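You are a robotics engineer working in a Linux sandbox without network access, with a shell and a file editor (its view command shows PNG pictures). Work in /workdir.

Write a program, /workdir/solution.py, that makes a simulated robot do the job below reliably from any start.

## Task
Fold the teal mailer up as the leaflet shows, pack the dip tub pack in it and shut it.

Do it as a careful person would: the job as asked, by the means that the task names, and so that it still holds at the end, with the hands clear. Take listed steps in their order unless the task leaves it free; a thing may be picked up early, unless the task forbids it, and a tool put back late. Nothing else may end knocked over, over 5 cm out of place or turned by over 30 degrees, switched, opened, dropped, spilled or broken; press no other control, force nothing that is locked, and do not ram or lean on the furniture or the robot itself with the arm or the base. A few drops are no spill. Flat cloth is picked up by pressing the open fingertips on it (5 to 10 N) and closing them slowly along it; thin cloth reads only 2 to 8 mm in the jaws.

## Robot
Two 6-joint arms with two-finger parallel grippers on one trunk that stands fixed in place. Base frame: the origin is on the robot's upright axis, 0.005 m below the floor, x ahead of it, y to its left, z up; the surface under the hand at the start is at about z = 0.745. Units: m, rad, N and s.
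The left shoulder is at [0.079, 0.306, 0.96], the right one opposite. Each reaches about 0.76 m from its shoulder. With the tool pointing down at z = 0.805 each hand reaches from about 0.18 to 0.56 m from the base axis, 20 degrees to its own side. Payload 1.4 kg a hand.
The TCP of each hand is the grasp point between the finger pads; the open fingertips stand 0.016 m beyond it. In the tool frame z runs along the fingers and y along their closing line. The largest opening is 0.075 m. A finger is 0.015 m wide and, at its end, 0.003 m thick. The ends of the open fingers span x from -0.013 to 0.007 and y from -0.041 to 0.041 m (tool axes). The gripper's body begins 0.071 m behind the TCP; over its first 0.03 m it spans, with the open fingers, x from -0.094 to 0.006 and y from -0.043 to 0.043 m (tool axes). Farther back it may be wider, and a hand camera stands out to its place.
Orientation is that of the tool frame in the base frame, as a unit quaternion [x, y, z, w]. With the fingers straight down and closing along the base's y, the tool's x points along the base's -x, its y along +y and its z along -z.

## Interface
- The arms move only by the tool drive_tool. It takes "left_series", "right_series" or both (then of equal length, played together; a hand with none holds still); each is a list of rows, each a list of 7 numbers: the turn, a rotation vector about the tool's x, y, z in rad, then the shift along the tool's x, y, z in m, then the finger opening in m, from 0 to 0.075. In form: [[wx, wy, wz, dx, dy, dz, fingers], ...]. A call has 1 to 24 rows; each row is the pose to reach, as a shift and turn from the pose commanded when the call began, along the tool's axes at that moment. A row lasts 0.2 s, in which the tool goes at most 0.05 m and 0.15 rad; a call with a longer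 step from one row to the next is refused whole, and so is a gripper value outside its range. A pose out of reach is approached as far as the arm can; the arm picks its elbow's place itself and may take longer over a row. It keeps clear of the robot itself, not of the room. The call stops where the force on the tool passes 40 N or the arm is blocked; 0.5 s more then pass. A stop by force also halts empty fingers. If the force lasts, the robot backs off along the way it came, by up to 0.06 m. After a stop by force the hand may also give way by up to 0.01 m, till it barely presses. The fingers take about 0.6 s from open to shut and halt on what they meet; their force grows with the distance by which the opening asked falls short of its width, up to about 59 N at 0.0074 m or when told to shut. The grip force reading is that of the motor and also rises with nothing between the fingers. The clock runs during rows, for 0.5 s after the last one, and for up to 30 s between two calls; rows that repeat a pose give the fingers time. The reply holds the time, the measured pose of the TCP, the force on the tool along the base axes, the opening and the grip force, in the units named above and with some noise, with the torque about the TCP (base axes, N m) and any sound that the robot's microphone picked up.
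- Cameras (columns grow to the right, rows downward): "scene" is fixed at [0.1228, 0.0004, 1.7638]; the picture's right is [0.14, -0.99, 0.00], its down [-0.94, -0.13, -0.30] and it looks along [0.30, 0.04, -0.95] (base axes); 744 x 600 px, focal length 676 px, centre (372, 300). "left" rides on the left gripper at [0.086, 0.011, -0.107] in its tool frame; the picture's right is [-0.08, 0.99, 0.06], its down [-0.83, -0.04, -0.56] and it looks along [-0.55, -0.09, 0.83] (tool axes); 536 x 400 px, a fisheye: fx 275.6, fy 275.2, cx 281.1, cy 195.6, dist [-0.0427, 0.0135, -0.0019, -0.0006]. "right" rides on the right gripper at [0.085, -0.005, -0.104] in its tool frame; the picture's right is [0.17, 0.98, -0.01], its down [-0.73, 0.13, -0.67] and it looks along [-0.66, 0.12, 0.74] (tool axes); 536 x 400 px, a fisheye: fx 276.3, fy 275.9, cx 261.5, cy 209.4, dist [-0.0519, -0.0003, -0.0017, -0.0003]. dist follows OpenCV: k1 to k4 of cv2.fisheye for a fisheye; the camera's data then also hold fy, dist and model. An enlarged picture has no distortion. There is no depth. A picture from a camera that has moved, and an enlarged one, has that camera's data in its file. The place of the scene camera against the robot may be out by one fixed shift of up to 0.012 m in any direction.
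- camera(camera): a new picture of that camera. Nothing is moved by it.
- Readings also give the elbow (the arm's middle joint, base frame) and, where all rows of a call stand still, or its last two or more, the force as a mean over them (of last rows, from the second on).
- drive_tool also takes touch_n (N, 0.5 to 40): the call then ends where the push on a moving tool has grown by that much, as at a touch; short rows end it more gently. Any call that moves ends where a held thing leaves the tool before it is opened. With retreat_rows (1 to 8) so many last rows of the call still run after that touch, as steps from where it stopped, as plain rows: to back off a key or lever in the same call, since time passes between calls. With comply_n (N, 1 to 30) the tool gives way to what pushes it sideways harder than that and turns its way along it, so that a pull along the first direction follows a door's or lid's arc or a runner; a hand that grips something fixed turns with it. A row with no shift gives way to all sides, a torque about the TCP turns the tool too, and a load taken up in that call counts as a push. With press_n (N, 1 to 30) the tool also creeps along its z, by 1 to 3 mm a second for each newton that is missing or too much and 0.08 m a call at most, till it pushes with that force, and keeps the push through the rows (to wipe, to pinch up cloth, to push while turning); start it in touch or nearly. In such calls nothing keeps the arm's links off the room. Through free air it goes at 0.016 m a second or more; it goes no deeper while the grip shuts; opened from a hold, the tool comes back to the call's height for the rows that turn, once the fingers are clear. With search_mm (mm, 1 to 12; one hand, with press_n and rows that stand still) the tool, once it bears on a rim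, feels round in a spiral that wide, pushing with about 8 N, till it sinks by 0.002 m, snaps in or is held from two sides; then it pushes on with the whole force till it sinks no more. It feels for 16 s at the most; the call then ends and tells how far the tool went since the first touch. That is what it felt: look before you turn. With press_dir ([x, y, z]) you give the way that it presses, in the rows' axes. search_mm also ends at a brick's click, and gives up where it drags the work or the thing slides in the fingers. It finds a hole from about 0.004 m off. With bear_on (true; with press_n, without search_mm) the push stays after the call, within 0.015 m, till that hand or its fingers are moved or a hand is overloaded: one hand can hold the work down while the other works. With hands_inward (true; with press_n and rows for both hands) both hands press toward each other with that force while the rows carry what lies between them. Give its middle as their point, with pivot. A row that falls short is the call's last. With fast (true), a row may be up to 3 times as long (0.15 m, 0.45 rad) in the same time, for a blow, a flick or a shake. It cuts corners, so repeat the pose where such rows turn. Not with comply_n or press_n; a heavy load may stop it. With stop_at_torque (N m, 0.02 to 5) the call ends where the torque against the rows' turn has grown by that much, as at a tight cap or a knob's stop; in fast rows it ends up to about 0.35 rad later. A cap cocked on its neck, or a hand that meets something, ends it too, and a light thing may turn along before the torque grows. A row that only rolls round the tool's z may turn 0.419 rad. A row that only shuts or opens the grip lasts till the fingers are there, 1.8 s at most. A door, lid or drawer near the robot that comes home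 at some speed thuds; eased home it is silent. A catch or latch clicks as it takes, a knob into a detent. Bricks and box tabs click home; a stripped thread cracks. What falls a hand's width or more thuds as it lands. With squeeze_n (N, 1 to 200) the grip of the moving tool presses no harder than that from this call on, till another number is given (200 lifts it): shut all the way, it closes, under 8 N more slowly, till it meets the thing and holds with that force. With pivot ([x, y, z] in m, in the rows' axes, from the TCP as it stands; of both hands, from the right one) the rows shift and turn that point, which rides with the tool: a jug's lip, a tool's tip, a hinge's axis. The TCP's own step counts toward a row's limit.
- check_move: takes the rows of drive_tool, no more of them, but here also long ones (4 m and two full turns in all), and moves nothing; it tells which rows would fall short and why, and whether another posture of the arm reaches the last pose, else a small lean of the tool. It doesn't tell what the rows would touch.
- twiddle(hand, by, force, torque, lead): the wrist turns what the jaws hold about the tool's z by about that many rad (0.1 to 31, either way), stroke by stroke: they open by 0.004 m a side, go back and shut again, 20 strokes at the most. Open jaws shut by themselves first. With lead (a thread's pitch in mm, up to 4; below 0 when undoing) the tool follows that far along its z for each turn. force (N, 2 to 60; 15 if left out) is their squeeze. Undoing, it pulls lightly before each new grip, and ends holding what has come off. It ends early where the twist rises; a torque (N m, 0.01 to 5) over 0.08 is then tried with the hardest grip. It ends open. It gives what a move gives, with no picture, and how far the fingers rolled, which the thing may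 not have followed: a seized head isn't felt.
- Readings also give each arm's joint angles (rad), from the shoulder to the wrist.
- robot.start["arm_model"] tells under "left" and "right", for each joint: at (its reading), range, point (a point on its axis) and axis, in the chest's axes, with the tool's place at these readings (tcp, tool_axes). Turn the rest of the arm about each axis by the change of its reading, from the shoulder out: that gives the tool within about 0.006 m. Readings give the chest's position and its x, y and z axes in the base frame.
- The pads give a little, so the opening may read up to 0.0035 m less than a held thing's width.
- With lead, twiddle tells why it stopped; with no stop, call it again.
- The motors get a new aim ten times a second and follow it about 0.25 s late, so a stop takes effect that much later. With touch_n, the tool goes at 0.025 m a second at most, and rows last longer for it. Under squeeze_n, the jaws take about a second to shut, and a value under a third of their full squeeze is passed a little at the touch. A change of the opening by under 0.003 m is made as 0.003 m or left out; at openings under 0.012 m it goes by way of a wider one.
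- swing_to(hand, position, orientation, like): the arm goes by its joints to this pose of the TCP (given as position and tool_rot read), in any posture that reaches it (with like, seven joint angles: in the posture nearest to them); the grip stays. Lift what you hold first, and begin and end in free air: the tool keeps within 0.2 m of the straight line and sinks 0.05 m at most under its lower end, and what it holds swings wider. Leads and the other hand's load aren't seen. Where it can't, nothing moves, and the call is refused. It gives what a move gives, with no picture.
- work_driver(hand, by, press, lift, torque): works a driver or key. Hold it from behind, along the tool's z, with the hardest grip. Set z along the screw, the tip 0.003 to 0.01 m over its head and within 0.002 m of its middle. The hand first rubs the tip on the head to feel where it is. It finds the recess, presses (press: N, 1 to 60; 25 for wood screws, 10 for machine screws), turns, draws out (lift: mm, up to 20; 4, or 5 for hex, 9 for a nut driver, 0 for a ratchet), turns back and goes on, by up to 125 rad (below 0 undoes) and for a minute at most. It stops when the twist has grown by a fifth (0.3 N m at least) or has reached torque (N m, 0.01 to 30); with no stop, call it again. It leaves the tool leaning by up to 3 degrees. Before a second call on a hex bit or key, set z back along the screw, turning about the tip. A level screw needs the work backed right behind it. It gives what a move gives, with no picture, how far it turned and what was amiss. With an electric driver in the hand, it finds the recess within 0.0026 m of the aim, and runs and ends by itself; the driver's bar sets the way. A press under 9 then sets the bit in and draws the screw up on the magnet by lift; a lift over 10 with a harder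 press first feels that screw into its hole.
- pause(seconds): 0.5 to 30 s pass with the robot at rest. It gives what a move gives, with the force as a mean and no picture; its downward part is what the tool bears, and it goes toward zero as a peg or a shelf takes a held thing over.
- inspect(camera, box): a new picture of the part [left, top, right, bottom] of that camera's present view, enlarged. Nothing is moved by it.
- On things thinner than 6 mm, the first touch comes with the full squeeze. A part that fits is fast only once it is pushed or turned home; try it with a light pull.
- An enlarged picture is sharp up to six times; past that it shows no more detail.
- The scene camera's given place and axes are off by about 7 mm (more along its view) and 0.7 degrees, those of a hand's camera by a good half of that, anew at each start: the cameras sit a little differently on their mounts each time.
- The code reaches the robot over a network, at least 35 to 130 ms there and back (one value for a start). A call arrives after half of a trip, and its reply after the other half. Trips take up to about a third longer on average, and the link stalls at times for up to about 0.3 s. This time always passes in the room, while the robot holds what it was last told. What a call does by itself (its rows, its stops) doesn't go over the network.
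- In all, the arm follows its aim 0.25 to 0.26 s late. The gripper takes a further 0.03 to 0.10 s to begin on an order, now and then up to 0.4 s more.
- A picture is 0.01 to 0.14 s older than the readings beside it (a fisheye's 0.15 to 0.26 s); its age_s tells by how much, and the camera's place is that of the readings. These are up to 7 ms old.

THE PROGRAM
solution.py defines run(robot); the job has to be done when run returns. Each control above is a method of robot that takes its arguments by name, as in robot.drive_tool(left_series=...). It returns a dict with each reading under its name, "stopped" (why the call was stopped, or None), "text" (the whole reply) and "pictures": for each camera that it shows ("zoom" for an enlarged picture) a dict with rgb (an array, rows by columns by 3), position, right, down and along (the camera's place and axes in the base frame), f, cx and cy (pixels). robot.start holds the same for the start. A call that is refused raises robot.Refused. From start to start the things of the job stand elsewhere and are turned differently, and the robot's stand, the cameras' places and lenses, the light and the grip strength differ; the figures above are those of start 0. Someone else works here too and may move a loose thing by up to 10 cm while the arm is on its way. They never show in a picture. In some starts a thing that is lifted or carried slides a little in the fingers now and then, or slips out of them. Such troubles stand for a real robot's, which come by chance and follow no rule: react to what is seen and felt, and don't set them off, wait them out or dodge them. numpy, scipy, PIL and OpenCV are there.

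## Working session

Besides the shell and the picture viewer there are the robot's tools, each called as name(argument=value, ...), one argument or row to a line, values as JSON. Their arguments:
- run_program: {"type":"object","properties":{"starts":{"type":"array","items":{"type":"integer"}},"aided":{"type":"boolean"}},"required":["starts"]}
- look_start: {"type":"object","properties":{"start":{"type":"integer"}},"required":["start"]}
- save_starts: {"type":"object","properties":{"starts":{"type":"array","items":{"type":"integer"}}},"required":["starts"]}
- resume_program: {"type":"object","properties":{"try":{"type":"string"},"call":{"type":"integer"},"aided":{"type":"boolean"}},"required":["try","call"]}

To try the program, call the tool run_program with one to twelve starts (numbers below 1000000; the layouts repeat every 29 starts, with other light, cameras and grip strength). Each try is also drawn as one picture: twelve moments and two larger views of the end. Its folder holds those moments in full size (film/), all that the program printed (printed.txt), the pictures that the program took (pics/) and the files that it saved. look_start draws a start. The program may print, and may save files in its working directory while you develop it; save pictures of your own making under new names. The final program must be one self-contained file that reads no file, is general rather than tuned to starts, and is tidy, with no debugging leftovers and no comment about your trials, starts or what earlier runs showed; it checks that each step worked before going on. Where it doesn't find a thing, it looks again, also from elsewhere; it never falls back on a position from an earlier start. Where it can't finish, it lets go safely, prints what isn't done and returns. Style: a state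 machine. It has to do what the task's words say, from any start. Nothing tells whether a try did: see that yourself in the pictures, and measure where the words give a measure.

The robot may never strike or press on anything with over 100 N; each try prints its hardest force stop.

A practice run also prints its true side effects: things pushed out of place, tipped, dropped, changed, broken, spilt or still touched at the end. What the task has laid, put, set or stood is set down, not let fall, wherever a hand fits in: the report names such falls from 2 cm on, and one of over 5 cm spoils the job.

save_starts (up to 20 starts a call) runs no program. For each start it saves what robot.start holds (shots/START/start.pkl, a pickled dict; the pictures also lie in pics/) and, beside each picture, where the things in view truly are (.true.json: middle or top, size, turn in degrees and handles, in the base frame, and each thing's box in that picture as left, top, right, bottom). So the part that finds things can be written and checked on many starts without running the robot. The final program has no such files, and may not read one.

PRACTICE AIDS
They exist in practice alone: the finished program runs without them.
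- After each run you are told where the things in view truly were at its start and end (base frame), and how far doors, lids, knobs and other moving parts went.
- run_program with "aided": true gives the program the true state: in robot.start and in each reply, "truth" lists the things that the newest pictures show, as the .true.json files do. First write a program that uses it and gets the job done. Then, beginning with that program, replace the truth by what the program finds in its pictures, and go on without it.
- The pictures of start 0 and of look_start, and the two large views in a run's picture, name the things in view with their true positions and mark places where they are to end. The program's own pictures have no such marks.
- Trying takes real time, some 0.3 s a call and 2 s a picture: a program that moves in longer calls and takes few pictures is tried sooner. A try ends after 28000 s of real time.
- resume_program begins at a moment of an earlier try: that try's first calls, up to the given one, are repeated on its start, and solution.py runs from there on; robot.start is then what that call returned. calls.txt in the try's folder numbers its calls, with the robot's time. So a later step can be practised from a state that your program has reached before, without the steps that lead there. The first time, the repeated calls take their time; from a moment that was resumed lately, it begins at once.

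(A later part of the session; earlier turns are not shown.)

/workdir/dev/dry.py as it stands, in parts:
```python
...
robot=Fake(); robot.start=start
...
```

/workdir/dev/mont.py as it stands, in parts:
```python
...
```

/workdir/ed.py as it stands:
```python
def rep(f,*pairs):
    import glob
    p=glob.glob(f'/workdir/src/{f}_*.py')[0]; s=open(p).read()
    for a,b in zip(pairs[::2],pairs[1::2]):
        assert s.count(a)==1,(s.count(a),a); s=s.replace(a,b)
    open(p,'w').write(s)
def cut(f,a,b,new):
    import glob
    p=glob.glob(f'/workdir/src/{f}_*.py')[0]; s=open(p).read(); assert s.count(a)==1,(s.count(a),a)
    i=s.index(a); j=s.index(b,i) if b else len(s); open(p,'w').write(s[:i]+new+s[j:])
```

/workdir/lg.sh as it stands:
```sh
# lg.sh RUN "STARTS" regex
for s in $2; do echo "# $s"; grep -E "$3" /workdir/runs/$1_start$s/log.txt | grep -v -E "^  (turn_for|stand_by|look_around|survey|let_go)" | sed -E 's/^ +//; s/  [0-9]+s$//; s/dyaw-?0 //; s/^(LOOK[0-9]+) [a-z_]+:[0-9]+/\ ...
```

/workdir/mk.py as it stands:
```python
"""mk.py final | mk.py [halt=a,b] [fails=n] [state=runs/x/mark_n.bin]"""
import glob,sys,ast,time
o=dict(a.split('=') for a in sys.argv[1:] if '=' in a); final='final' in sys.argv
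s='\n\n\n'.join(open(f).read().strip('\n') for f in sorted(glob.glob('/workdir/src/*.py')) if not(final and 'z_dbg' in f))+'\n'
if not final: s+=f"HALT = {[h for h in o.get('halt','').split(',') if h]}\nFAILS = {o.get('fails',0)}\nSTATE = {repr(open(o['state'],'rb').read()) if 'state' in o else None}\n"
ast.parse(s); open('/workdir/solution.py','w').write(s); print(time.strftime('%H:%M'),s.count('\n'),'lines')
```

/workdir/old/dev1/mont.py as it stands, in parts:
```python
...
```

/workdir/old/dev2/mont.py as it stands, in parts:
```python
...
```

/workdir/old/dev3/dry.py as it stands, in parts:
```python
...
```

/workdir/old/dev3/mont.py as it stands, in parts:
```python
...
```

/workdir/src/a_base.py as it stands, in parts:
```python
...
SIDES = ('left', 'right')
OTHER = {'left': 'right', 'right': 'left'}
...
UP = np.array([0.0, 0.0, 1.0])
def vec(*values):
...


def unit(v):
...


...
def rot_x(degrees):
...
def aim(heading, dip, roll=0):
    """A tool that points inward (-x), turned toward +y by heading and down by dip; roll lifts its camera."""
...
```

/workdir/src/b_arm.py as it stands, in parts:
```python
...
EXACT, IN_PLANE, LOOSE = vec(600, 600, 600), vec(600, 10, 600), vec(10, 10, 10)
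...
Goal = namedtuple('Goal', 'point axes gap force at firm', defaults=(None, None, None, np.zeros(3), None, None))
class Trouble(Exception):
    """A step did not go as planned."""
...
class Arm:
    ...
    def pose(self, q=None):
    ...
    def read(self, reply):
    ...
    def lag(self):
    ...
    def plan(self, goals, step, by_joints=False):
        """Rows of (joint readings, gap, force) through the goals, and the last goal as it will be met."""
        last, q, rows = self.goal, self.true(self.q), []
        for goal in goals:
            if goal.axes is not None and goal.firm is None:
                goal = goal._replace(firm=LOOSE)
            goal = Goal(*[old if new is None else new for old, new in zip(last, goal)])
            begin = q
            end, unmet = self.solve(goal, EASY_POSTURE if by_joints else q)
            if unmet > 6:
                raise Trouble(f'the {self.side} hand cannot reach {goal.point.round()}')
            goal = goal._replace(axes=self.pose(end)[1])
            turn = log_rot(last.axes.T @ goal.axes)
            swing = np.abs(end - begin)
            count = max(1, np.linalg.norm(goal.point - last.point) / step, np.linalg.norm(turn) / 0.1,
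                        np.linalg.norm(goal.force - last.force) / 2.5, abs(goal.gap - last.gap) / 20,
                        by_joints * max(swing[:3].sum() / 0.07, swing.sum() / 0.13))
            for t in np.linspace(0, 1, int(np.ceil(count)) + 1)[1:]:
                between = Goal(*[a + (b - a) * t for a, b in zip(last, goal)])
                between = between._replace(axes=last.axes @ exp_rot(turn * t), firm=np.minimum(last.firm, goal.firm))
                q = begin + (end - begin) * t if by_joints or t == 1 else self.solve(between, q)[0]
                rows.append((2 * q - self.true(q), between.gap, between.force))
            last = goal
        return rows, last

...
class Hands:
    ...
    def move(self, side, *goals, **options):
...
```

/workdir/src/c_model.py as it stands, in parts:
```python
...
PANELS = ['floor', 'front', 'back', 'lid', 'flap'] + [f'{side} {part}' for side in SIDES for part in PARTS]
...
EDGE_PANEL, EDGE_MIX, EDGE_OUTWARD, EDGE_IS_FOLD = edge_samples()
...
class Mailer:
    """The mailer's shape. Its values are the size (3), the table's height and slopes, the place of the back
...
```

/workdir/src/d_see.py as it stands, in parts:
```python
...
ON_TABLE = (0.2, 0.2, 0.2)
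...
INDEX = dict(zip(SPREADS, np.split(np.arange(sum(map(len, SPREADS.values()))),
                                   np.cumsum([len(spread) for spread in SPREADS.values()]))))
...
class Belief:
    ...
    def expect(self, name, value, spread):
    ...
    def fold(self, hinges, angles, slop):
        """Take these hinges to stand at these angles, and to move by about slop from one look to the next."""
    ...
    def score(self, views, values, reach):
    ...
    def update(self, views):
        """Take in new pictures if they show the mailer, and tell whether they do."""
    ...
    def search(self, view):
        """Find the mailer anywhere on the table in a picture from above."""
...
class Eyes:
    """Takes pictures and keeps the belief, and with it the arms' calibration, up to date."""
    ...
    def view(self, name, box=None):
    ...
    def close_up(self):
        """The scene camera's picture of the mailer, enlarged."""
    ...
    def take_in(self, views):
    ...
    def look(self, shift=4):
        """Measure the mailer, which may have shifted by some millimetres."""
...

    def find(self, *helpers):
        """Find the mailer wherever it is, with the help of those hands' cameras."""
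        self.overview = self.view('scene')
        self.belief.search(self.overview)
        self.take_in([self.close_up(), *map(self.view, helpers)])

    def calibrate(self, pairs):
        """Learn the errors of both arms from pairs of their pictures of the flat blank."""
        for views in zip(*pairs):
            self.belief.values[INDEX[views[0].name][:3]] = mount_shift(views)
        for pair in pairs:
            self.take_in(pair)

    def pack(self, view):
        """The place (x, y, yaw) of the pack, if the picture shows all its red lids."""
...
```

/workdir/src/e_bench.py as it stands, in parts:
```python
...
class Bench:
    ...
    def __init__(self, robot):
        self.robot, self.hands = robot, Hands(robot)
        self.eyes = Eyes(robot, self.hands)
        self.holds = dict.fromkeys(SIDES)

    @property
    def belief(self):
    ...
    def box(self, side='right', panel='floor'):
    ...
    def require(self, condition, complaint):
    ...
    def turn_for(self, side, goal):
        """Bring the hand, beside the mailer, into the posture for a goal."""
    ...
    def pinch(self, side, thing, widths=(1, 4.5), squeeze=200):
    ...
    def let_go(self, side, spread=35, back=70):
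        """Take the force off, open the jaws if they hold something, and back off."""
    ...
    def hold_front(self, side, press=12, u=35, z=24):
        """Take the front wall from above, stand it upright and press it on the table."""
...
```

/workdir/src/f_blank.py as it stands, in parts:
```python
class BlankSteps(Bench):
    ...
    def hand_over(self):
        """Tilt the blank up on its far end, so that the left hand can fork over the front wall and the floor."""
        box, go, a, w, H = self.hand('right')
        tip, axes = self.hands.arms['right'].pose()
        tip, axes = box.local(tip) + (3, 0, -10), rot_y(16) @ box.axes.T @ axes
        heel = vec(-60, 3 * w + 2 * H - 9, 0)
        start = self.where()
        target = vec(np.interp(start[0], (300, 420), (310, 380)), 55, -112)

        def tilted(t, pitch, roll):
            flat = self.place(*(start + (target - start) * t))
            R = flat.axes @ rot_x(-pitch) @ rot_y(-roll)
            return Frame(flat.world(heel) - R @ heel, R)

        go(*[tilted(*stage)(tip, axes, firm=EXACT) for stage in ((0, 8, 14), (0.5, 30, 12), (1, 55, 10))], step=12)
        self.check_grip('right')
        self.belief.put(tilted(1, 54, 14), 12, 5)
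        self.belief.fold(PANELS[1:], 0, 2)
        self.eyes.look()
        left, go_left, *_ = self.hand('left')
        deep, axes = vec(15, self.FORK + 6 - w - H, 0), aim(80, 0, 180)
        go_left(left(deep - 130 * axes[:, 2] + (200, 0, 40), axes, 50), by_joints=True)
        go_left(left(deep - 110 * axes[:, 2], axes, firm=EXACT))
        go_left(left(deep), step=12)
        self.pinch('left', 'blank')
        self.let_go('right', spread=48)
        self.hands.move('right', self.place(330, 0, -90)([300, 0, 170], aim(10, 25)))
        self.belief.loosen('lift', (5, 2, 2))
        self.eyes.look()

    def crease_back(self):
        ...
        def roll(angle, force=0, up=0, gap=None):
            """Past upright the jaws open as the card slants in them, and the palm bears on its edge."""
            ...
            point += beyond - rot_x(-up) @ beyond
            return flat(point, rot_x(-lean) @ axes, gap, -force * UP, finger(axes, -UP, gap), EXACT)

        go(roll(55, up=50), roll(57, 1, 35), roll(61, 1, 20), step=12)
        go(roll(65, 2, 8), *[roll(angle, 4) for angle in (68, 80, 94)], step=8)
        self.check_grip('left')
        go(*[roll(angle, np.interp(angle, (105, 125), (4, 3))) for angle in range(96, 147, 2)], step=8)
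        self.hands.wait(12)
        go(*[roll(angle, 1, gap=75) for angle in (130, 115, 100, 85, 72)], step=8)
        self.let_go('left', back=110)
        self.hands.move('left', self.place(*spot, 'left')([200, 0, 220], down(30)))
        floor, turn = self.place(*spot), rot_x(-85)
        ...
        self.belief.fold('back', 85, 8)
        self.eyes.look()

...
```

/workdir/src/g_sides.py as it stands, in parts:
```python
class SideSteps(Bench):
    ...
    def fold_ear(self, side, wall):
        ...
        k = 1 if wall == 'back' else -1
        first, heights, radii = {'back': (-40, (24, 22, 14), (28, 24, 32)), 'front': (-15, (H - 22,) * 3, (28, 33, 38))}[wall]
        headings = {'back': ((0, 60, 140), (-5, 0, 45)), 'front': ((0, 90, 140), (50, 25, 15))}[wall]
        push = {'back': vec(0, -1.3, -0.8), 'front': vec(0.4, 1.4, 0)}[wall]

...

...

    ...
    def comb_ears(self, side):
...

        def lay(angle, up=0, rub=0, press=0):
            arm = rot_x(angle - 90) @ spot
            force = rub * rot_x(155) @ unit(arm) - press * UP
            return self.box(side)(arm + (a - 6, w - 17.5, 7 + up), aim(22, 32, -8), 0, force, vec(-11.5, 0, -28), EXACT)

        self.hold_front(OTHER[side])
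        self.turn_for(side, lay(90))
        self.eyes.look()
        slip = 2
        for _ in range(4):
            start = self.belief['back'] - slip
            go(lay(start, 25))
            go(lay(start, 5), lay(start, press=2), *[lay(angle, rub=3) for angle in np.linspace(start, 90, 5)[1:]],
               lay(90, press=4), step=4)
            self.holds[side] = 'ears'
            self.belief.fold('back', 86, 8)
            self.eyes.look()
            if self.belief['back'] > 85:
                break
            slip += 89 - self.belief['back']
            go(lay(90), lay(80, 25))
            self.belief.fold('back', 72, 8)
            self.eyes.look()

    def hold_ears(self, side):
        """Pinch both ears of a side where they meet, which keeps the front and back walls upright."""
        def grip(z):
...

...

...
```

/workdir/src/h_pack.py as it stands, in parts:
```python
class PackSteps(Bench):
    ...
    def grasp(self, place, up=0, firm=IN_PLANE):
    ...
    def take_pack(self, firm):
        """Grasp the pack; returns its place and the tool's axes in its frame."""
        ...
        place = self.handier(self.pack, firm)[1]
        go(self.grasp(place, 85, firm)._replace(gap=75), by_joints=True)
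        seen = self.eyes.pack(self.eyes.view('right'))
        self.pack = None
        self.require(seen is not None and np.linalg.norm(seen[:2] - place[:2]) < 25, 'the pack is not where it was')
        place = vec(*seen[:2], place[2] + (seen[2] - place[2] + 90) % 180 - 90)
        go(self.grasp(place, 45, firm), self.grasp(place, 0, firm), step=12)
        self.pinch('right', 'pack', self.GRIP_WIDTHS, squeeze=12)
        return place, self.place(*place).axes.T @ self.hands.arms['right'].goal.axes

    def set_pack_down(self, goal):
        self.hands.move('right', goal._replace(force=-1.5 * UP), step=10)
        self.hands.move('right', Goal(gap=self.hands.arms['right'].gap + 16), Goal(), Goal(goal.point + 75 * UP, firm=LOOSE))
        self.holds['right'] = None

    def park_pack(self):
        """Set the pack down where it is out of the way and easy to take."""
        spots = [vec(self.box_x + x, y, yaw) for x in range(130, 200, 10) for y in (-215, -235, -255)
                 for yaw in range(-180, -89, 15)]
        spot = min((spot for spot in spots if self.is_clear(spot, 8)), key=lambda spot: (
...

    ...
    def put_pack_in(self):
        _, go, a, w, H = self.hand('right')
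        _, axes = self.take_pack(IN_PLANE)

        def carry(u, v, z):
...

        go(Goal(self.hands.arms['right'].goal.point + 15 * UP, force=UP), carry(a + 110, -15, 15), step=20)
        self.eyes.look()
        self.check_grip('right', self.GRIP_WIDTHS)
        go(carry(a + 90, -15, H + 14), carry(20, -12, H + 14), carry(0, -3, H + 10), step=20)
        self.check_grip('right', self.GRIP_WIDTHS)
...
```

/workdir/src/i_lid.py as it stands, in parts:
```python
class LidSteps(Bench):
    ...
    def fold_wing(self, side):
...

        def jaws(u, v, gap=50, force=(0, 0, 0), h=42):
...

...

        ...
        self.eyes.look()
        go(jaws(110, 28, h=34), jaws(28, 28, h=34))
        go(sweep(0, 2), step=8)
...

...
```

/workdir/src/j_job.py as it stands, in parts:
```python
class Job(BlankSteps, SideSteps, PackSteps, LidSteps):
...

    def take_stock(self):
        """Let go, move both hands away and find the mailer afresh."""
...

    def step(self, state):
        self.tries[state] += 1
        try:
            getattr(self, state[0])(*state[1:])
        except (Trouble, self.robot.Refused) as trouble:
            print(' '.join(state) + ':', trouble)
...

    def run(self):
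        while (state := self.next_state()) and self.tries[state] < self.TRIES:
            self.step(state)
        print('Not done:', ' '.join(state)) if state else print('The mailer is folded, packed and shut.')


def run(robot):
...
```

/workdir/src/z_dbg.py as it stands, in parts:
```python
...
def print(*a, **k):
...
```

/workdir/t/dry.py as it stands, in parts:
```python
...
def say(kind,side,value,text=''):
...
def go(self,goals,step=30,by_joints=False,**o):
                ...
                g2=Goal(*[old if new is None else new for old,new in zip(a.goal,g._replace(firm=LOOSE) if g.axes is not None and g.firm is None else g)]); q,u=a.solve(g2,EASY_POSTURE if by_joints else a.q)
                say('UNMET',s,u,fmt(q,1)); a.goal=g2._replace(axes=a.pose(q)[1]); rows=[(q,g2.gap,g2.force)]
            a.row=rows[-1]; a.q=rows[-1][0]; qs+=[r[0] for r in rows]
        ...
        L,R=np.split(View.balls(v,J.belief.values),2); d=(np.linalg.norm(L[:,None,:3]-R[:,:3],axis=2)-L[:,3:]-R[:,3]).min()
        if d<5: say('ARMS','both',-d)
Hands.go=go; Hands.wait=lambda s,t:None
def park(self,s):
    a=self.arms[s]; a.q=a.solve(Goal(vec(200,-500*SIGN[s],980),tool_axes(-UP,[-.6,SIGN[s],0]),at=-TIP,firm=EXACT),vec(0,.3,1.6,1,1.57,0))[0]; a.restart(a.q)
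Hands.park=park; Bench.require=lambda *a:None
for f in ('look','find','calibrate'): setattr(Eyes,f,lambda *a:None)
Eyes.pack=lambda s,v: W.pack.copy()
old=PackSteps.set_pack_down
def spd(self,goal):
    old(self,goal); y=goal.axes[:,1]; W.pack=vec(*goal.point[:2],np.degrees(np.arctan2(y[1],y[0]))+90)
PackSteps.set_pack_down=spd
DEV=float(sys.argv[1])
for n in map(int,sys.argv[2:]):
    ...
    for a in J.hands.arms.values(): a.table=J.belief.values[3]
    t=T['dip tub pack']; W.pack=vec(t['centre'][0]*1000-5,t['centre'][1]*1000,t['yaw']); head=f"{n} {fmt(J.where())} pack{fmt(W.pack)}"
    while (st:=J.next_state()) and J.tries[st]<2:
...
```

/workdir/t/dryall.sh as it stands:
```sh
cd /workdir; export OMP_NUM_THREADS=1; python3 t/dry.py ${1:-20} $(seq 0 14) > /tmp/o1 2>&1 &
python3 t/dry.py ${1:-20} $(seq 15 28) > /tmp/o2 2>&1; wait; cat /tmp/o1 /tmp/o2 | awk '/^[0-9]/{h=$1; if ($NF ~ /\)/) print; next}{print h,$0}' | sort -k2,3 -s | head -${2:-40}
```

```bash
cd /workdir; sh lg.sh 082 "24 11" 'crease_back|comb_ears|hold_ears|roll_side|hold_side|be=|pack|PACK|BAD|HEARD'; sh lg.sh 082 21 '.' | tail -9; sh lg.sh 082 1 . | tail -8
```

```text
# 24
PACK scene [401 -286 33] [388 -281 758 33 0]
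PACK scene [382 -281 33] [388 -281 758 33 0]
STATE park_pack call 38 t=59 real=50
17 r[347 26 102] e[0 2 1] F[0 0 -1] g75.0 
PACK right [382 -282 35] [388 -281 758 33 0]
22 r[349 23 16] e[1 -2 0] F[0 0 0] g75.0 
39 r[345 29 33] e[-2 4 2] F[0 0 0] g41.2 
40 r[234 225 35] e[0 2 4] F[0 0 1] g41.2 
27 r[237 219 15] e[2 -4 -1] F[0 1 -3] g41.2 
28 r[235 225 96] e[0 3 5] F[0 0 -2] g57.3 
PACK scene [594 -218 15] [600 -218 758 14 0]
PACK scene [593 -217 15] [600 -218 758 14 0]
93 l[152 -95 168] e[-4 5 6] F[1 -1 -2] g2.2 m[419 154 873 -101 58] B=25 lid=13 
94 l[153 -54 97] e[-2 5 -1] F[0 -1 -3] g2.2 m[439 151 797 -100 92] B=91 lid=1 
96 l[153 -13 46] e[-2 1 12] F[0 2 -9] g75.0 m[476 144 780 -100 135] F=-4 B=134 
98 l[158 -102 89] e[2 -6 -4] F[0 0 1] g75.0 m[450 168 796 -110 78] F=0 B=78 
00 l[343 -122 219] e[3 0 -1] F[-1 0 0] g75.0 
LOOK14 ok 644/706 [456 162 -109] d[-4 -2 -5] dyaw1 lift[0 78 0] B:77/78
56 r[84 28 15] e[1 -9 -7] F[-2 3 -2] B=67 Rbe=120 
40 r[76 35 12] e[3 -6 -6] F[-2 3 -1] B=60 Rbe=136 
59 r[142 37 99] e[1 1 0] F[0 0 0] m[434 6 739 -88 0] Rbe=78 
56 l[84 35 20] e[0 -4 -4] F[-1 1 0] m[436 5 739 -90 0] B=72 Lbe=137 
40 l[76 42 17] e[2 -1 -2] F[-1 2 -1] B=69 Lbe=162 
59 l[141 48 100] e[0 0 0] F[0 0 0] B=65 Lbe=98 
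STATE roll_side_left call 312 t=448 real=684
LOOK29 ok 503/541 [487 2 -91] d[-6 -1 -3] F:89/90 B:65/65
02 l[97 27 94] e[0 0 2] F[-1 1 0] 
03 l[98 1 53] e[1 0 -2] F[1 -1 -3] B=90 Lbe=96 Ro=14 
LOOK30 ok 358/375 [487 2 -91] d[-6 -1 -3] F:89/90 B:89/90
LOOK31 ok 518/547 [487 2 -91] d[-6 -1 -3] F:88/89 B:89/90
24 r[99 0 104] e[-1 0 1] F[0 1 -1] g43.3 
25 r[100 -3 36] e[1 -3 1] F[0 1 -1] g43.3 Ro=11 
75 r[100 -1 35] e[0 -1 0] F[0 0 -1] g2.2 Rfe=89 Rbe=89 Ro=18 
28 r[100 -3 35] e[0 -1 -1] F[0 1 -6] g2.1 
LOOK32 ok 476/500 [487 2 -91] d[-6 -1 -3] F:87/89 B:89/90 Rfe:100/90 Rbe:82/90
52 l[244 -19 13] e[1 1 -3] F[0 0 0] 
53 l[105 -4 86] e[0 -4 -2] F[-2 2 -2] g30.0 Lo=89 Lt=4 Li=3 
55 l[81 -4 72] e[4 -4 -4] F[-3 3 -5] g39.8 m[437 2 739 -92 0] Lt=62 Li=11 
59 l[74 6 47] e[-2 6 8] F[1 1 -4] g29.5 Lt=99 Li=29 
60 l[101 9 25] e[-3 9 7] F[0 0 -3] g28.6 Lfe=94 Li=54 
64 l[98 9 27] e[-7 9 9] F[1 -4 4] g13.9 m[437 0 739 -91 0] Lbe=92 Lt=70 Li=104 Rfe=92 Rbe=91 
75 l[100 8 25] e[-5 8 7] F[0 -2 1] g8.5 Lfe=90 Lbe=90 Li=110 
66 l[100 8 26] e[-4 8 8] F[0 -1 0] g9.1 
HEARD click, click
70 l[100 3 21] e[0 -5 -5] F[0 1 -16] g9.4 Lt=80 Li=101 
76 l[100 7 23] e[0 4 2] F[0 -1 -4] g9.0 
STATE roll_side_right call 373 t=518 real=814
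LOOK33 ok 429/477 [489 -4 -91] d[-6 -2 -3] F:88/89 B:89/90
52 r[246 -18 16] e[3 2 0] F[-2 0 -1] g0.8 
53 r[104 -2 88] e[-1 -2 0] F[-2 1 -1] g29.7 Rbe=89 Ro=89 Rt=4 Ri=3 
55 r[80 -4 73] e[4 -4 -3] F[-4 3 -5] g39.5 Rt=58 Ri=11 
59 r[75 6 48] e[-2 6 9] F[0 2 -4] g29.8 Rt=100 Ri=26 
60 r[104 8 24] e[-1 8 6] F[0 -1 -2] g26.9 Ri=56 
64 r[102 8 25] e[-2 8 7] F[0 -3 3] g10.4 m[439 -2 739 -91 0] Rfe=90 Rt=79 Ri=101 
66 r[103 7 25] e[-1 7 7] F[0 -1 0] g9.2 
HEARD click, click
70 r[104 3 20] e[1 -4 -5] F[0 0 -15] g9.5 
76 r[104 6 23] e[-1 3 3] F[0 -1 -5] g9.0 
STATE find_pack call 406 t=563 real=905
PACK scene [592 -213 15] [599 -214 758 14 0]
STATE put_pack_in call 419 t=581 real=928
17 r[208 163 102] e[-1 0 1] F[0 1 -2] g73.8 
PACK right [594 -212 16] [599 -214 758 14 0]
22 r[209 164 17] e[2 -1 1] F[0 0 0] g73.8 
58 r[213 -15 32] e[0 0 1] F[0 0 0] g41.9 m[415 12 739 -106 0] 
LOOK35 BAD 22/337 [493 -1 -92] d[21 -11 -3] dyaw14 F:88/89 B:88/90
PRINT put_pack_in: the mailer does not look as expected
FAILED put_pack_in
PRINT HALT failed put_pack_in
# 11
PACK scene [362 -178 174] [363 -185 751 174 0]
PACK scene [350 -187 174] [363 -185 751 174 0]
STATE park_pack call 38 t=57 real=51
17 r[294 86 102] e[-1 -1 1] F[0 0 -1] g75.1 
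PACK right [350 -188 173] [363 -185 751 174 0]
22 r[297 84 16] e[1 -2 0] F[0 0 0] g75.1 
39 r[294 88 33] e[-2 2 2] F[0 0 0] g41.1 
40 r[327 302 35] e[-1 2 4] F[0 0 1] g41.1 
27 r[328 299 18] e[0 -2 2] F[0 1 -3] g41.1 
28 r[328 301 93] e[0 1 2] F[0 -1 2] g57.3 
PACK scene [561 -213 15] [573 -212 751 -165 0]
PACK scene [560 -212 15] [573 -212 751 -165 0]
93 l[66 -75 169] e[-4 4 6] F[0 1 -3] g2.2 m[368 61 866 -114 57] B=24 lid=13 
94 l[58 -33 99] e[-3 7 1] F[0 -1 -3] g2.2 m[386 54 787 -113 90] B=90 lid=1 
96 l[51 13 51] e[3 -1 7] F[-1 1 -6] g73.6 m[419 38 771 -109 136] B=135 
98 l[73 -82 88] e[3 -6 -4] F[0 0 0] g73.3 m[378 63 786 -112 79] B=78 
00 l[257 -51 220] e[1 0 0] F[0 0 0] g73.3 
LOOK14 ok 571/737 [376 58 -112] d[-10 -2 1] lift[0 80 0] F:-3/2 B:78/78
55 r[119 81 23] e[-1 0 -1] F[1 0 1] B=70 Rbe=2 
56 r[82 32 19] e[1 -3 -3] F[0 1 0] B=75 Rbe=129 
40 r[74 38 15] e[3 -1 -3] F[0 1 1] B=70 Rbe=150 
59 r[139 38 106] e[1 1 1] F[0 0 0] Rbe=90 
56 l[82 24 15] e[1 -10 -6] F[-1 2 0] m[395 5 732 -91 0] B=68 Lbe=120 
40 l[74 31 11] e[2 -7 -6] F[-1 2 0] B=61 Lbe=138 
59 l[138 32 102] e[-1 1 -1] F[1 0 1] m[397 3 732 -92 0] B=58 Lbe=82 
STATE roll_side_left call 316 t=446 real=689
LOOK29 ok 464/518 [436 -1 -92] d[-13 -1 1] F:90/90 B:59/59
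02 l[92 35 97] e[-3 -1 1] F[1 0 1] 
03 l[98 3 58] e[3 2 -2] F[-1 0 -4] B=84 Lbe=77 Lw=-3 
LOOK30 ok 368/398 [436 -1 -92] d[-13 -1 1] F:90/90 B:83/84
11 l[96 17 97] e[1 6 6] F[-1 0 0] B=78 
LOOK31 ok 352/392 [436 -1 -92] d[-13 -1 1] F:90/90 B:77/78
02 l[95 25 96] e[0 3 1] F[0 0 0] B=76 
03 l[98 3 58] e[3 2 -3] F[-1 0 -4] B=82 Lbe=75 
LOOK32 ok 375/405 [436 -2 -92] d[-13 -1 1] F:90/90 B:81/82
11 l[95 15 94] e[0 4 3] F[-1 0 0] B=78 
LOOK33 ok 368/400 [436 -2 -92] d[-13 -1 1] F:90/90 B:77/78
02 l[95 35 99] e[0 4 3] F[0 -1 0] B=73 
03 l[98 3 58] e[3 2 -2] F[-1 -1 -4] B=80 Lbe=72 
LOOK34 ok 375/402 [436 -2 -92] d[-13 -1 1] F:90/90 B:80/80
11 l[95 15 94] e[0 4 3] F[0 0 0] B=78 
LOOK35 ok 375/404 [436 -2 -92] d[-13 -1 1] F:90/90 B:77/78
02 l[95 42 98] e[0 1 1] F[1 -1 0] B=70 
03 l[98 4 58] e[3 3 -2] F[0 -1 -4] B=80 Lbe=70 
LOOK36 ok 372/402 [436 -2 -92] d[-13 -2 1] F:90/90 B:79/80
11 l[96 15 94] e[1 4 3] F[-1 0 -1] 
LOOK37 ok 370/402 [436 -2 -92] d[-13 -2 0] F:90/90 B:77/78
LOOK38 ok 502/529 [446 -2 -92] d[-13 -2 0] F:64/63 B:74/75
24 r[97 -1 109] e[-1 -1 0] F[0 0 0] g42.9 
25 r[97 -1 36] e[0 -1 1] F[0 1 -2] g42.9 Ro=13 
28 r[98 -1 33] e[-1 -1 -1] F[0 0 -5] g1.9 
LOOK39 ok 497/524 [446 -2 -92] d[-12 -2 0] F:63/63 B:74/75
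52 l[253 -21 16] e[0 -1 -1] F[-1 0 -1] 
53 l[102 -6 91] e[-2 -6 -3] F[-1 1 0] g29.6 m[400 -1 732 -89 0] Lbe=88 Lo=87 Lt=4 Rfe=94 Rbe=92 
55 l[73 -5 82] e[-2 -5 1] F[-2 3 -5] g39.6 Lfe=114 Lbe=143 Lo=100 Lt=25 Li=10 
59 l[66 23 70] e[-8 23 25] F[0 1 -8] g28.9 m[402 -3 732 -90 0] Lfe=117 Lbe=141 Lt=69 
60 l[84 30 61] e[-18 30 37] F[-2 5 -13] g29.2 Lbe=148 Lt=64 Li=29 
64 l[82 41 68] e[-20 41 44] F[-1 2 -10] g9.2 Lfe=119 Li=21 
75 l[82 42 68] e[-21 42 44] F[-1 0 -9] Lbe=145 Lt=68 Li=16 
PRINT roll_side left: the left hand has no side wall
FAILED roll_side_left
PRINT HALT failed roll_side_left
PACK scene [443 -124 178] [448 -139 757 -4 0]
STATE park_pack call 38 t=63 real=54
17 r[280 121 101] e[0 -1 0] F[0 0 -1] g75.2 
PACK right [446 -123 178] [448 -139 757 -4 0]
22 r[267 134 36] e[-12 10 20] F[-1 1 -8] g74.8 
75 r[262 138 37] e[-16 14 21] F[0 0 -6] g29.2 
PRINT park_pack: the right hand has no pack
FAILED park_pack
PRINT HALT failed park_pack
42 l[303 -20 148] e[3 0 -2] F[-2 0 0] g50.0 
58 r[237 93 230] e[1 1 -1] F[-1 1 0] g2.1 m[412 15 939 -100 55] B=2 Rt=1 Ri=1 
LOOK10 ok 492/608 [439 2 -99] d[1 -3 -5] dyaw1 lift[160 54 8]
65 l[261 -39 319] e[1 -2 0] F[0 0 -1] g50.0 
66 l[261 -39 319] e[1 -2 0] F[0 0 -1] g50.0 
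PRINT fold_back: the left hand cannot reach [ 343.   73. 1040.]
FAILED fold_back
PRINT HALT failed fold_back
```

```bash
cd /workdir && ls runs/082_start21/pics | tail -5; cat runs/082_start21/calls.txt | tail -9 | cut -c1-200; python3 dev/mont.py view/a.jpg 2 0.8 $(ls runs/082_start21/pics/*scene*.png | tail -1) $(ls runs/082_start21/pics/*right*.png | tail -1)
```

```text
045_scene.png
046_zoom.json
046_zoom.png
051_right.json
051_right.png
38 63.7 s inspect
39 64.3 s check_move
40 69.7 s drive_tool
41 71.3 s drive_tool
42 71.4 s camera
43 71.5 s check_move
44 73.9 s drive_tool
45 74.0 s check_move
46 87.8 s drive_tool
```

View /workdir/view/a.jpg

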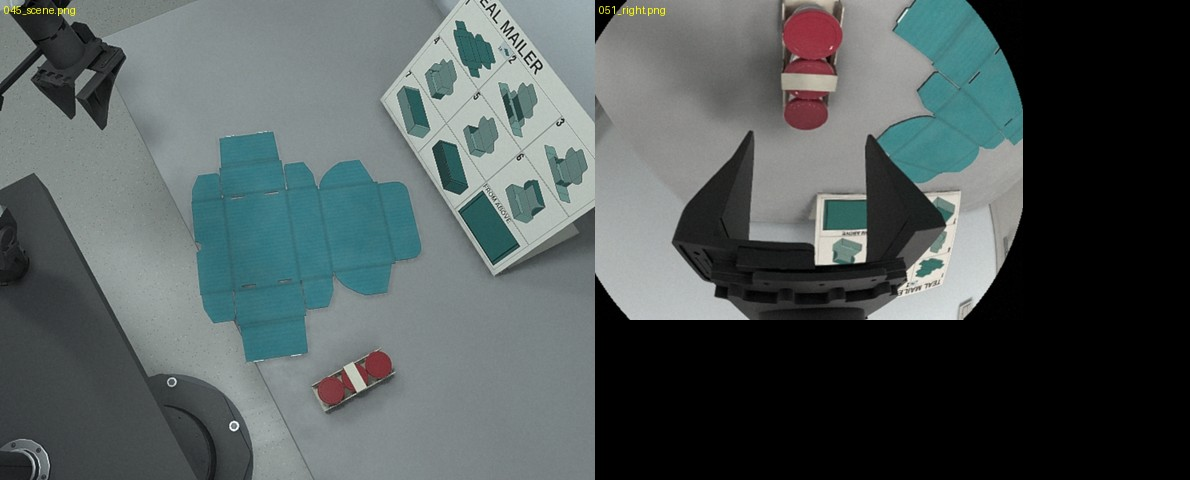

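```bash
cd /workdir
cat > /tmp/p1.py <<'E'
import sys; sys.path.insert(0,'/workdir')
from ed import *
rep('g', "(-40, (24, 22, 14), (28, 24, 32))", "(-40, (28, 30, 22), (28, 26, 33))", "vec(0, -1.3, -0.8)", "vec(0.2, -1.3, -0.3)")
cut('g', "        def lay(angle, up=0, rub=0, press=0):", "    def hold_ears(self, side):", '''        def lay(angle, up=0, rub=0, press=0):
            arm = rot_x(angle - 90) @ spot
            point = arm + (a - np.interp(angle, (60, 90), (2, 8)), w - 17.5, 7 + up)
            force = rub * (rot_x(155) @ unit(arm) - (0.3, 0, 0)) - press * vec(0.15, 0, 1)
            return self.box(side)(point, aim(22, 27, -8), 0, force, vec(-11.5, 0, -28), EXACT)

        self.hold_front(OTHER[side])
        self.turn_for(side, lay(90))
        slip = 3
        for _ in range(3):
            self.eyes.look()
            start = self.belief['back'] - slip
            go(lay(start, 25))
            go(lay(start, 5), lay(start, press=2), *[lay(angle, rub=3) for angle in np.linspace(start, 90, 5)[1:]],
               lay(90, press=4), step=4)
            self.holds[side] = 'ears'
            self.belief.fold('back', 86, 8)
            self.eyes.look()
            if self.belief['back'] > 84.5:
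                return
            slip += 89 - self.belief['back']
            go(lay(90), lay(80, 25))
            self.belief.fold('back', 75, 8)
        raise Trouble('the back wall does not come upright')

''')
cut('h', "        go(self.grasp(place, 85, firm)._replace(gap=75), by_joints=True)", "    def park_pack(self):", '''        go(self.grasp(place, 85, firm)._replace(gap=75), by_joints=True)
        self.pack = None
        for above, below in ((85, 38), (38, 0)):
            seen = self.eyes.pack(self.eyes.view('right'))
            self.require(seen is not None and np.linalg.norm(seen[:2] - place[:2]) < 25, 'the pack is not where it was')
            place = vec(*seen[:2], place[2] + (seen[2] - place[2] + 90) % 180 - 90)
            go(self.grasp(place, above - 5, firm), self.grasp(place, below, firm), step=12)
        self.require(self.hands.arms['right'].lag()[2] > -10, 'the fingers stand on the pack')
        self.pinch('right', 'pack', self.GRIP_WIDTHS, squeeze=12)
        self.way_back = 'right', [self.grasp(place, 15, firm), self.grasp(place, 0, firm)]
        return self.place(*place).axes.T @ self.hands.arms['right'].goal.axes

    def set_pack_down(self, goal):
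        self.hands.move('right', goal._replace(force=-1.5 * UP), step=10)
        self.holds['right'] = self.way_back = None
        self.hands.move('right', Goal(gap=self.hands.arms['right'].gap + 16), Goal(), Goal(goal.point + 75 * UP, firm=LOOSE))

''')
rep('h', "_, axes = self.take_pack(IN_PLANE)", "axes = self.take_pack(IN_PLANE)",
 "carry(a + 110, -15, 15), step=20)", "carry(a + 150, w, 15), carry(a + 120, -15, 15), step=20)",
 "        go(carry(a + 90, -15, H + 14), carry(20,", "        self.way_back[1][:0] = carry(a + 120, -15, H + 14), carry(a + 150, w, 15)\n        go(carry(a + 90, -15, H + 14), carry(20,")
rep('e', "        self.holds = dict.fromkeys(SIDES)\n", "        self.holds, self.way_back = dict.fromkeys(SIDES), None\n")
rep('f', """        go(*[tilted(*stage)(tip, axes, firm=EXACT) for stage in ((0, 8, 14), (0.5, 30, 12), (1, 55, 10))], step=12)
""", """        way = [tilted(*stage)(tip, axes, firm=EXACT) for stage in ((0, 1, 3), (0, 8, 14), (0.5, 30, 12), (1, 55, 10))]
        self.way_back = 'right', way[2::-1]
        go(*way[1:], step=12)
""", "        self.let_go('right', spread=48)\n", "        self.way_back = None\n        self.let_go('right', spread=48)\n",
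 "deep - 110 * axes[:, 2]", "deep - 98 * axes[:, 2]")
E
python3 /tmp/p1.py
python3 - <<'E'
p='/workdir/t/dry.py'; s=open(p).read()
s=s.replace("""        if d<5: say('ARMS','both',-d)
""","""        if d<5: say('ARMS','both',-d)
        if HIT:
            M=Mailer(J.belief.values); P=[(k,c.mean(0)+t*(p-c.mean(0))) for k,c in enumerate(M.corners) for p in M.points[EDGE_PANEL==k][::3] for t in (.2,.6)]
            pts=np.vstack([M.points,[p for _,p in P]]); pan=np.r_[EDGE_PANEL,[k for k,_ in P]]
            for s,B in (('left',L),('right',R)):
                if s not in paths: continue
                for name,b in (('fin',B[[3,4,8,9]]-(0,0,0,6)),('body',B[10:])):
                    D=(np.linalg.norm(b[:,None,:3]-pts,axis=2)-b[:,3:]).min(0)
                    if D.min()<HIT: say(name+' '+PANELS[pan[D.argmin()]],s,-D.min())
""").replace("DEV=float(sys.argv[1])","DEV=float(sys.argv[1]); import os; HIT=float(os.environ.get('HIT',0)); NOISE=int(os.environ.get('NOISE',0))")
s=s.replace("    t=T['dip tub pack']","""    if NOISE:
        rng=np.random.default_rng(n+100*NOISE)
        for a in J.hands.arms.values(): a.offset=rng.normal(0,.025,6); J.belief.values[INDEX[a.side+' joints']]=a.offset
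        def jiggle(*a): J.belief.values[6:9]+=rng.normal(0,1,3)*((8,8,4) if J.belief['lift'][1]>20 else (2,2,.7))
        Eyes.look=jiggle
    t=T['dip tub pack']""").replace("rows=[(q,g2.gap,g2.force)]","rows=[(q-a.offset,g2.gap,g2.force)]")
open(p,'w').write(s)
E
HIT=3 python3 t/dry.py 25 24 22 | cut -c1-70
```

```text
24 [435 63 -103] pack[383 -281 33]>[600 -215 195] x420/420 
    hand_over:133 body front l 20 
    pinch:56 fin front l 16 
    pinch:56 body front l 20 
    crease_back:160 fin front l 18 
    crease_back:160 body front l 20 
    crease_back:161 body left front ear l 41 
    crease_back:163 body left front ear l 41 
    crease_back:163 body left outer l 45 
    crease_back:163 fin left back ear l 3 
    crease_back:165 body left front ear l 43 
    crease_back:165 body left outer l 43 
    crease_back:165 fin left back ear l 15 
    crease_back:165 fin left outer l -0 
    fold_front:190 fin right front ear l 9 
    fold_front:191 fin right front ear l 9 
    fold_front:191 body right front ear l 11 
    fold_front:192 body right front ear l 56 
    fold_front:192 fin right outer l 13 
    fold_front:194 fin right outer l 14 
    fold_front:194 body right front ear l 57 
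    fold_ear:25 body right wing r 8 
    fold_ear:28 body right wing r 8 
    fold_ear:25 body left wing l 8 
    fold_ear:28 body left wing l 8 
    comb_ears:73 body left inner l -2 
    roll_side:107 body left inner l -2 
    roll_side:134 fin left inner l 14 
    roll_side:134 body left inner l 8 
    pinch:56 fin left inner l 18 
    pinch:56 body left inner l 8 
    roll_side:136 fin left inner l 18 
    roll_side:136 body left inner l 8 
    roll_side:140 fin left inner l 18 
    roll_side:140 body left inner l 8 
    roll_side:134 fin right inner r 14 
    roll_side:134 body right inner r 8 
    pinch:56 fin right inner r 18 
    pinch:56 body right inner r 8 
    roll_side:136 fin right inner r 18 
    roll_side:136 body right inner r 8 
    roll_side:140 fin right inner r 18 
    roll_side:140 body right inner r 8 
    set_pack_down:54 body flap r 18 
    set_pack_down:56 body flap r 18 
    put_pack_in:92 body flap r -1 
    hold_front:95 body flap l -2 
    follow:265 body right wing r 7 
    fold_wing:48 body right wing r 21 
    fold_wing:49 fin right wing r 14 
    fold_wing:49 body right wing r 21 
    fold_wing:51 body right wing r 21 
    fold_wing:51 fin right wing r 2 
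    hold_front:88 body flap l -2 
    hold_front:95 body flap r -2 
    follow:265 body left wing l 7 
    fold_wing:48 body left wing l 21 
    fold_wing:49 fin left wing l 14 
    fold_wing:49 body left wing l 21 
    fold_wing:51 body left wing l 21 
    fold_wing:51 fin left wing l 2 
    shut_lid:71 body flap r -2 
    shut_lid:75 fin flap r 7 
    shut_lid:75 body flap r -0 
    shut_lid:76 fin flap r 16 
    shut_lid:76 body flap r -0 
    shut_lid:77 fin flap r -1 
    shut_lid:79 body flap r -0 
    shut_lid:80 body flap r 9 
    shut_lid:82 body flap r 18 
    shut_lid:83 body flap r 18 
22 [337 318 -140] pack[325 29 -80]>[565 -215 195] x309/375 
    hand_over:133 body front l 20 
    pinch:56 fin front l 16 
    pinch:56 body front l 20 
    crease_back:160 fin front l 17 
    crease_back:160 body front l 20 
    crease_back:161 body front l 33 
    crease_back:163 body front l 34 
    crease_back:163 body left inner l 18 
    crease_back:163 fin back l -3 
    crease_back:163 body back l 51 
    crease_back:163 fin lid l 12 
    crease_back:165 fin lid l 16 
    crease_back:165 body back l 56 
    crease_back:165 fin back l 4 
    crease_back:165 body front l 33 
    crease_back:166 body front l 18 
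    crease_back:166 fin front l 9 
    crease_back:167 fin front l 9 
    crease_back:167 fin left front ear l 19 
    fold_front:191 body front l 16 
    fold_front:191 fin front l 0 
    fold_front:192 fin front l 16 
    fold_front:192 body front l 51 
    fold_front:194 fin front l 16 
    fold_front:194 body front l 51 
    fold_ear:25 body right wing r 5 
    fold_ear:28 body right wing r 4 
    fold_ear:25 body left wing l 5 
    fold_ear:28 body left wing l 4 
    comb_ears:73 body left inner l 1 
    roll_side:107 body left inner l 1 
    roll_side:134 fin left inner l 14 
    roll_side:134 body left inner l 7 
    pinch:56 fin left inner l 17 
    pinch:56 body left inner l 7 
    roll_side:136 fin left inner l 17 
    roll_side:136 body left inner l 7 
    roll_side:140 fin left inner l 17 
    roll_side:140 body left inner l 7 
    roll_side:146 fin left wing l 0 
    roll_side:146 body left wing l 5 
    roll_side:134 fin right inner r 14 
    roll_side:134 body right inner r 7 
    pinch:56 fin right inner r 17 
    pinch:56 body right inner r 7 
    roll_side:136 fin right inner r 17 
    roll_side:136 body right inner r 7 
    roll_side:140 fin right inner r 17 
    roll_side:140 body right inner r 7 
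    roll_side:140 body right wing r 5 
    roll_side:146 fin right wing r 0 
    roll_side:146 body right wing r 5 
    find_pack:29 fin left wing l -1 
    find_pack:29 body left wing l 5 
    find_pack:29 fin right wing r -1 
    find_pack:29 body right wing r 5 
    put_pack_in:89 body flap r -1 
    set_pack_down:54 body flap r 18 
    set_pack_down:56 body flap r 18 
    put_pack_in:92 body flap r 2 
    fold_flap:24 ARMS b -5 
    follow:265 body right wing r 2 
    fold_wing:48 body right wing r 16 
    fold_wing:49 fin right wing r 18 
    fold_wing:49 body right wing r 16 
    fold_wing:51 body right wing r 15 
    fold_wing:51 fin right wing r 3 
    follow:265 body left wing l 2 
    fold_wing:48 body left wing l 16 
    fold_wing:49 fin left wing l 18 
    fold_wing:49 body left wing l 16 
    fold_wing:51 body left wing l 15 
    fold_wing:51 fin left wing l 3 
    shut_lid:75 fin flap r 6 
    shut_lid:75 body flap r -3 
    shut_lid:76 fin flap r 14 
    shut_lid:76 body flap r -3 
    shut_lid:77 fin flap r -1 
    shut_lid:79 body flap r 1 
    shut_lid:80 body flap r 13 
    shut_lid:82 body flap r 19 
    shut_lid:83 body flap r 17 
```

```bash
cd /workdir && cat > /tmp/p1.py <<'E'
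import sys; sys.path.insert(0,'/workdir')
from ed import *
cut('d', "    def find(self, *helpers):", "    def calibrate(self", '''    def find(self, shapes=()):
        """Find the mailer wherever it is; shapes are the ways (back wall's angle, pitch) in which it may lie."""
        self.overview = self.view('scene')
        guesses = [deepcopy(self.belief) for _ in shapes]
        for guess, (back, pitch) in zip(guesses, shapes):
            guess.fold('back', back, guess.slop['back'])
            guess.expect('lift', (0, pitch, 0), ON_TABLE + vec(0, pitch / 10, 0))
            guess.search(self.overview)
            guess.update([self.overview])
        if guesses:
            self.belief = max(guesses, key=lambda guess: guess.score([self.overview], guess.values, 3))
        self.belief.search(self.overview)
        self.take_in([self.close_up()])

''')
cut('j', "    def take_stock(self):", "    def step(self", '''    def release(self):
        """Set down what is carried, let go and take both hands away."""
        if self.way_back:
            (side, goals), self.way_back = self.way_back, None
            self.attempt(self.hands.move, side, *goals, step=12)
        for side in sorted(SIDES, key=lambda side: bool(self.holds[side])):
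            if self.surveyed and np.linalg.norm(self.hands.arms[side].pose()[0] - self.box().origin) < 280:
                self.attempt(self.let_go, side)
                self.attempt(self.stand_by, side)
            self.attempt(self.hands.park, side)

    def take_stock(self):
        """Find the mailer and the pack afresh."""
        self.release()
        back = self.belief['back']
        shapes = [(back, 0), (back, back)] if back > 45 else [(0, 0), (35, 0), (70, 0), (75, 75)]
        self.eyes.find(shapes if self.surveyed else ())
        self.pack, self.lost = self.eyes.pack(self.eyes.overview), False

    def attempt(self, action, *arguments, **options):
        try:
            action(*arguments, **options)
        except (Trouble, self.robot.Refused) as trouble:
            print(f'{action.__name__}: {trouble}')
            self.lost = True

''')
cut('j', "        try:\n            getattr(self, state[0])", "    def run(self", "        self.attempt(getattr(self, state[0]), *state[1:])\n\n")
rep('j', "        print('Not done:', ' '.join(state)) if state", "        self.release()\n        print('Not done:', ' '.join(state)) if state")
E
python3 /tmp/p1.py; grep -n "eyes.find" src/*.py; NOISE=1 sh t/dryall.sh 25 60 2>&1 | cut -c1-80
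```

```text
src/f_blank.py:31:        self.eyes.find()
src/j_job.py:60:        self.eyes.find(shapes if self.surveyed else ())
22     align:52 dev r 25 [-25 1 -2]
13     crease_back:165 UNMET l 13 [0.6 1.2 0.7 1.4 1.4 -1.4]
18     crease_back:165 UNMET l 8 [0.6 1.1 0.7 1.4 1.4 -1.4]
16     fold_flap:22 ARMS b -3 
16     fold_flap:24 ARMS b -3 
1     fold_wing:45 UNMET r 20 [-0.1 1.0 1.3 1.3 0.4 -2.0]
4     fold_wing:45 UNMET l 11 [-0.1 1.1 1.1 1.3 0.4 -2.0]
5     fold_wing:45 UNMET r 23 [-0.1 1.1 1.0 1.5 0.4 -2.0]
6     fold_wing:45 UNMET r 23 [-0.1 1.0 1.1 1.4 0.4 -2.0]
10     fold_wing:45 UNMET r 34 [-0.1 1.1 1.0 1.4 0.4 -2.0]
11     fold_wing:45 UNMET l 17 [-0.2 1.0 1.3 1.2 0.4 -1.9]
13     fold_wing:45 UNMET l 24 [-0.1 1.0 1.2 1.3 0.4 -2.0]
14     fold_wing:45 UNMET r 9 [-0.1 1.1 0.9 1.4 0.4 -2.0]
15     fold_wing:45 UNMET l 8 [-0.2 1.0 1.2 1.3 0.4 -2.0]
16     fold_wing:45 UNMET l 11 [-0.1 1.0 1.2 1.3 0.4 -2.0]
17     fold_wing:45 UNMET r 12 [-0.1 1.0 1.2 1.3 0.4 -2.0]
18     fold_wing:45 UNMET l 6 [-0.2 0.9 1.4 1.3 0.4 -2.0]
20     fold_wing:45 UNMET l 16 [-0.1 1.2 0.8 1.4 0.4 -1.9]
21     fold_wing:45 UNMET r 36 [-0.1 1.2 0.7 1.5 0.4 -1.9]
22     fold_wing:45 UNMET r 23 [-0.1 1.1 1.1 1.4 0.4 -2.0]
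24     fold_wing:45 UNMET r 10 [-0.2 1.1 1.0 1.4 0.4 -2.0]
27     fold_wing:45 UNMET r 8 [-0.1 1.1 1.0 1.4 0.4 -2.0]
1     fold_wing:45 jump r 78 
4     fold_wing:45 jump l 86 
5     fold_wing:45 jump r 92 
6     fold_wing:45 jump r 85 
10     fold_wing:45 jump r 97 
11     fold_wing:45 jump l 77 
13     fold_wing:45 jump l 86 
14     fold_wing:45 jump r 98 
15     fold_wing:45 jump l 76 
16     fold_wing:45 jump l 87 
17     fold_wing:45 jump r 87 
18     fold_wing:45 jump l 70 
20     fold_wing:45 jump l 101 
21     fold_wing:45 jump r 110 
22     fold_wing:45 jump r 96 
24     fold_wing:45 jump r 90 
27     fold_wing:45 jump r 94 
3     park_pack:67 jump r 86 
8     take_pack:47 dev r 31 [0 -31 0]
20     take_pack:47 dev r 38 [1 -38 0]
```

```bash
cd /workdir && cat > /tmp/p1.py <<'E'
import sys; sys.path.insert(0,'/workdir')
from ed import *
rep('i', "go(jaws(110, 28, h=34), jaws(28, 28, h=34))", "go(jaws(H + 35, 28, h=34)._replace(firm=LOOSE), jaws(28, 28, h=34))")
rep('f', "go(*[roll(angle, 1, gap=75) for angle in (130, 115, 100, 85, 72)], step=8)", "go(roll(130, 1), *[roll(angle, 1, gap=75) for angle in (112, 100, 85, 72)], step=8)")
E
python3 /tmp/p1.py; NOISE=2 sh t/dryall.sh 25 60 2>&1 | cut -c1-80
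```

```text
22     align:50 dev r 29 [-29 -1 1]
22     align:52 dev r 32 [-31 -3 -2]
22     align:53 dev r 30 [-30 -1 -2]
22     align:53 jump r 54 
5     crease_back:160 UNMET l 7 [0.5 -0.1 2.1 0.6 1.5 -1.4]
26     crease_back:160 UNMET l 7 [0.5 -0.1 2.2 0.5 1.5 -1.4]
20     fold_ear:28 ARMS b -4 
1     fold_flap:22 ARMS b -4 
10     fold_flap:22 ARMS b -3 
11     fold_flap:22 ARMS b -2 
23     fold_flap:22 ARMS b -2 
25     fold_flap:22 ARMS b 3 
27     fold_flap:22 ARMS b 2 
1     fold_flap:24 ARMS b -4 
10     fold_flap:24 ARMS b -3 
11     fold_flap:24 ARMS b -2 
23     fold_flap:24 ARMS b -2 
25     fold_flap:24 ARMS b 3 
27     fold_flap:24 ARMS b 2 
11     fold_flap:25 dev l 26 [0 26 0]
11     fold_front:191 UNMET l 12 [1.0 0.3 2.4 -0.1 1.7 -0.7]
27     fold_wing:51 UNMET l 10 [-0.0 0.9 1.4 1.2 0.4 -2.0]
27     fold_wing:51 jump l 56 
20     follow:265 ARMS b -4 
11     hand_over:124 UNMET r 14 [-0.2 0.6 1.7 1.5 0.2 0.3]
11     hand_over:124 jump r 50 
1     hand_over:132 UNMET l 8 [0.7 -0.2 1.9 0.8 1.5 -1.2]
1     hand_over:132 jump l 78 
11     hold_ears:98 UNMET r 7 [0.7 0.5 2.3 0.0 1.9 0.8]
11     hold_side:111 UNMET r 8 [0.7 0.4 2.2 0.2 1.8 0.8]
3     park_pack:67 jump r 83 
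8     take_pack:47 dev r 31 [0 -31 0]
20     take_pack:47 dev r 38 [1 -38 0]
```

```bash
cd /workdir && python3 - <<'E'
import sys; sys.path.insert(0,'/workdir')
from ed import *
rep('b', "if unmet > 6:", "if unmet > 16:")
E
python3 mk.py fails=1
```

```text
15:29 1656 lines
```

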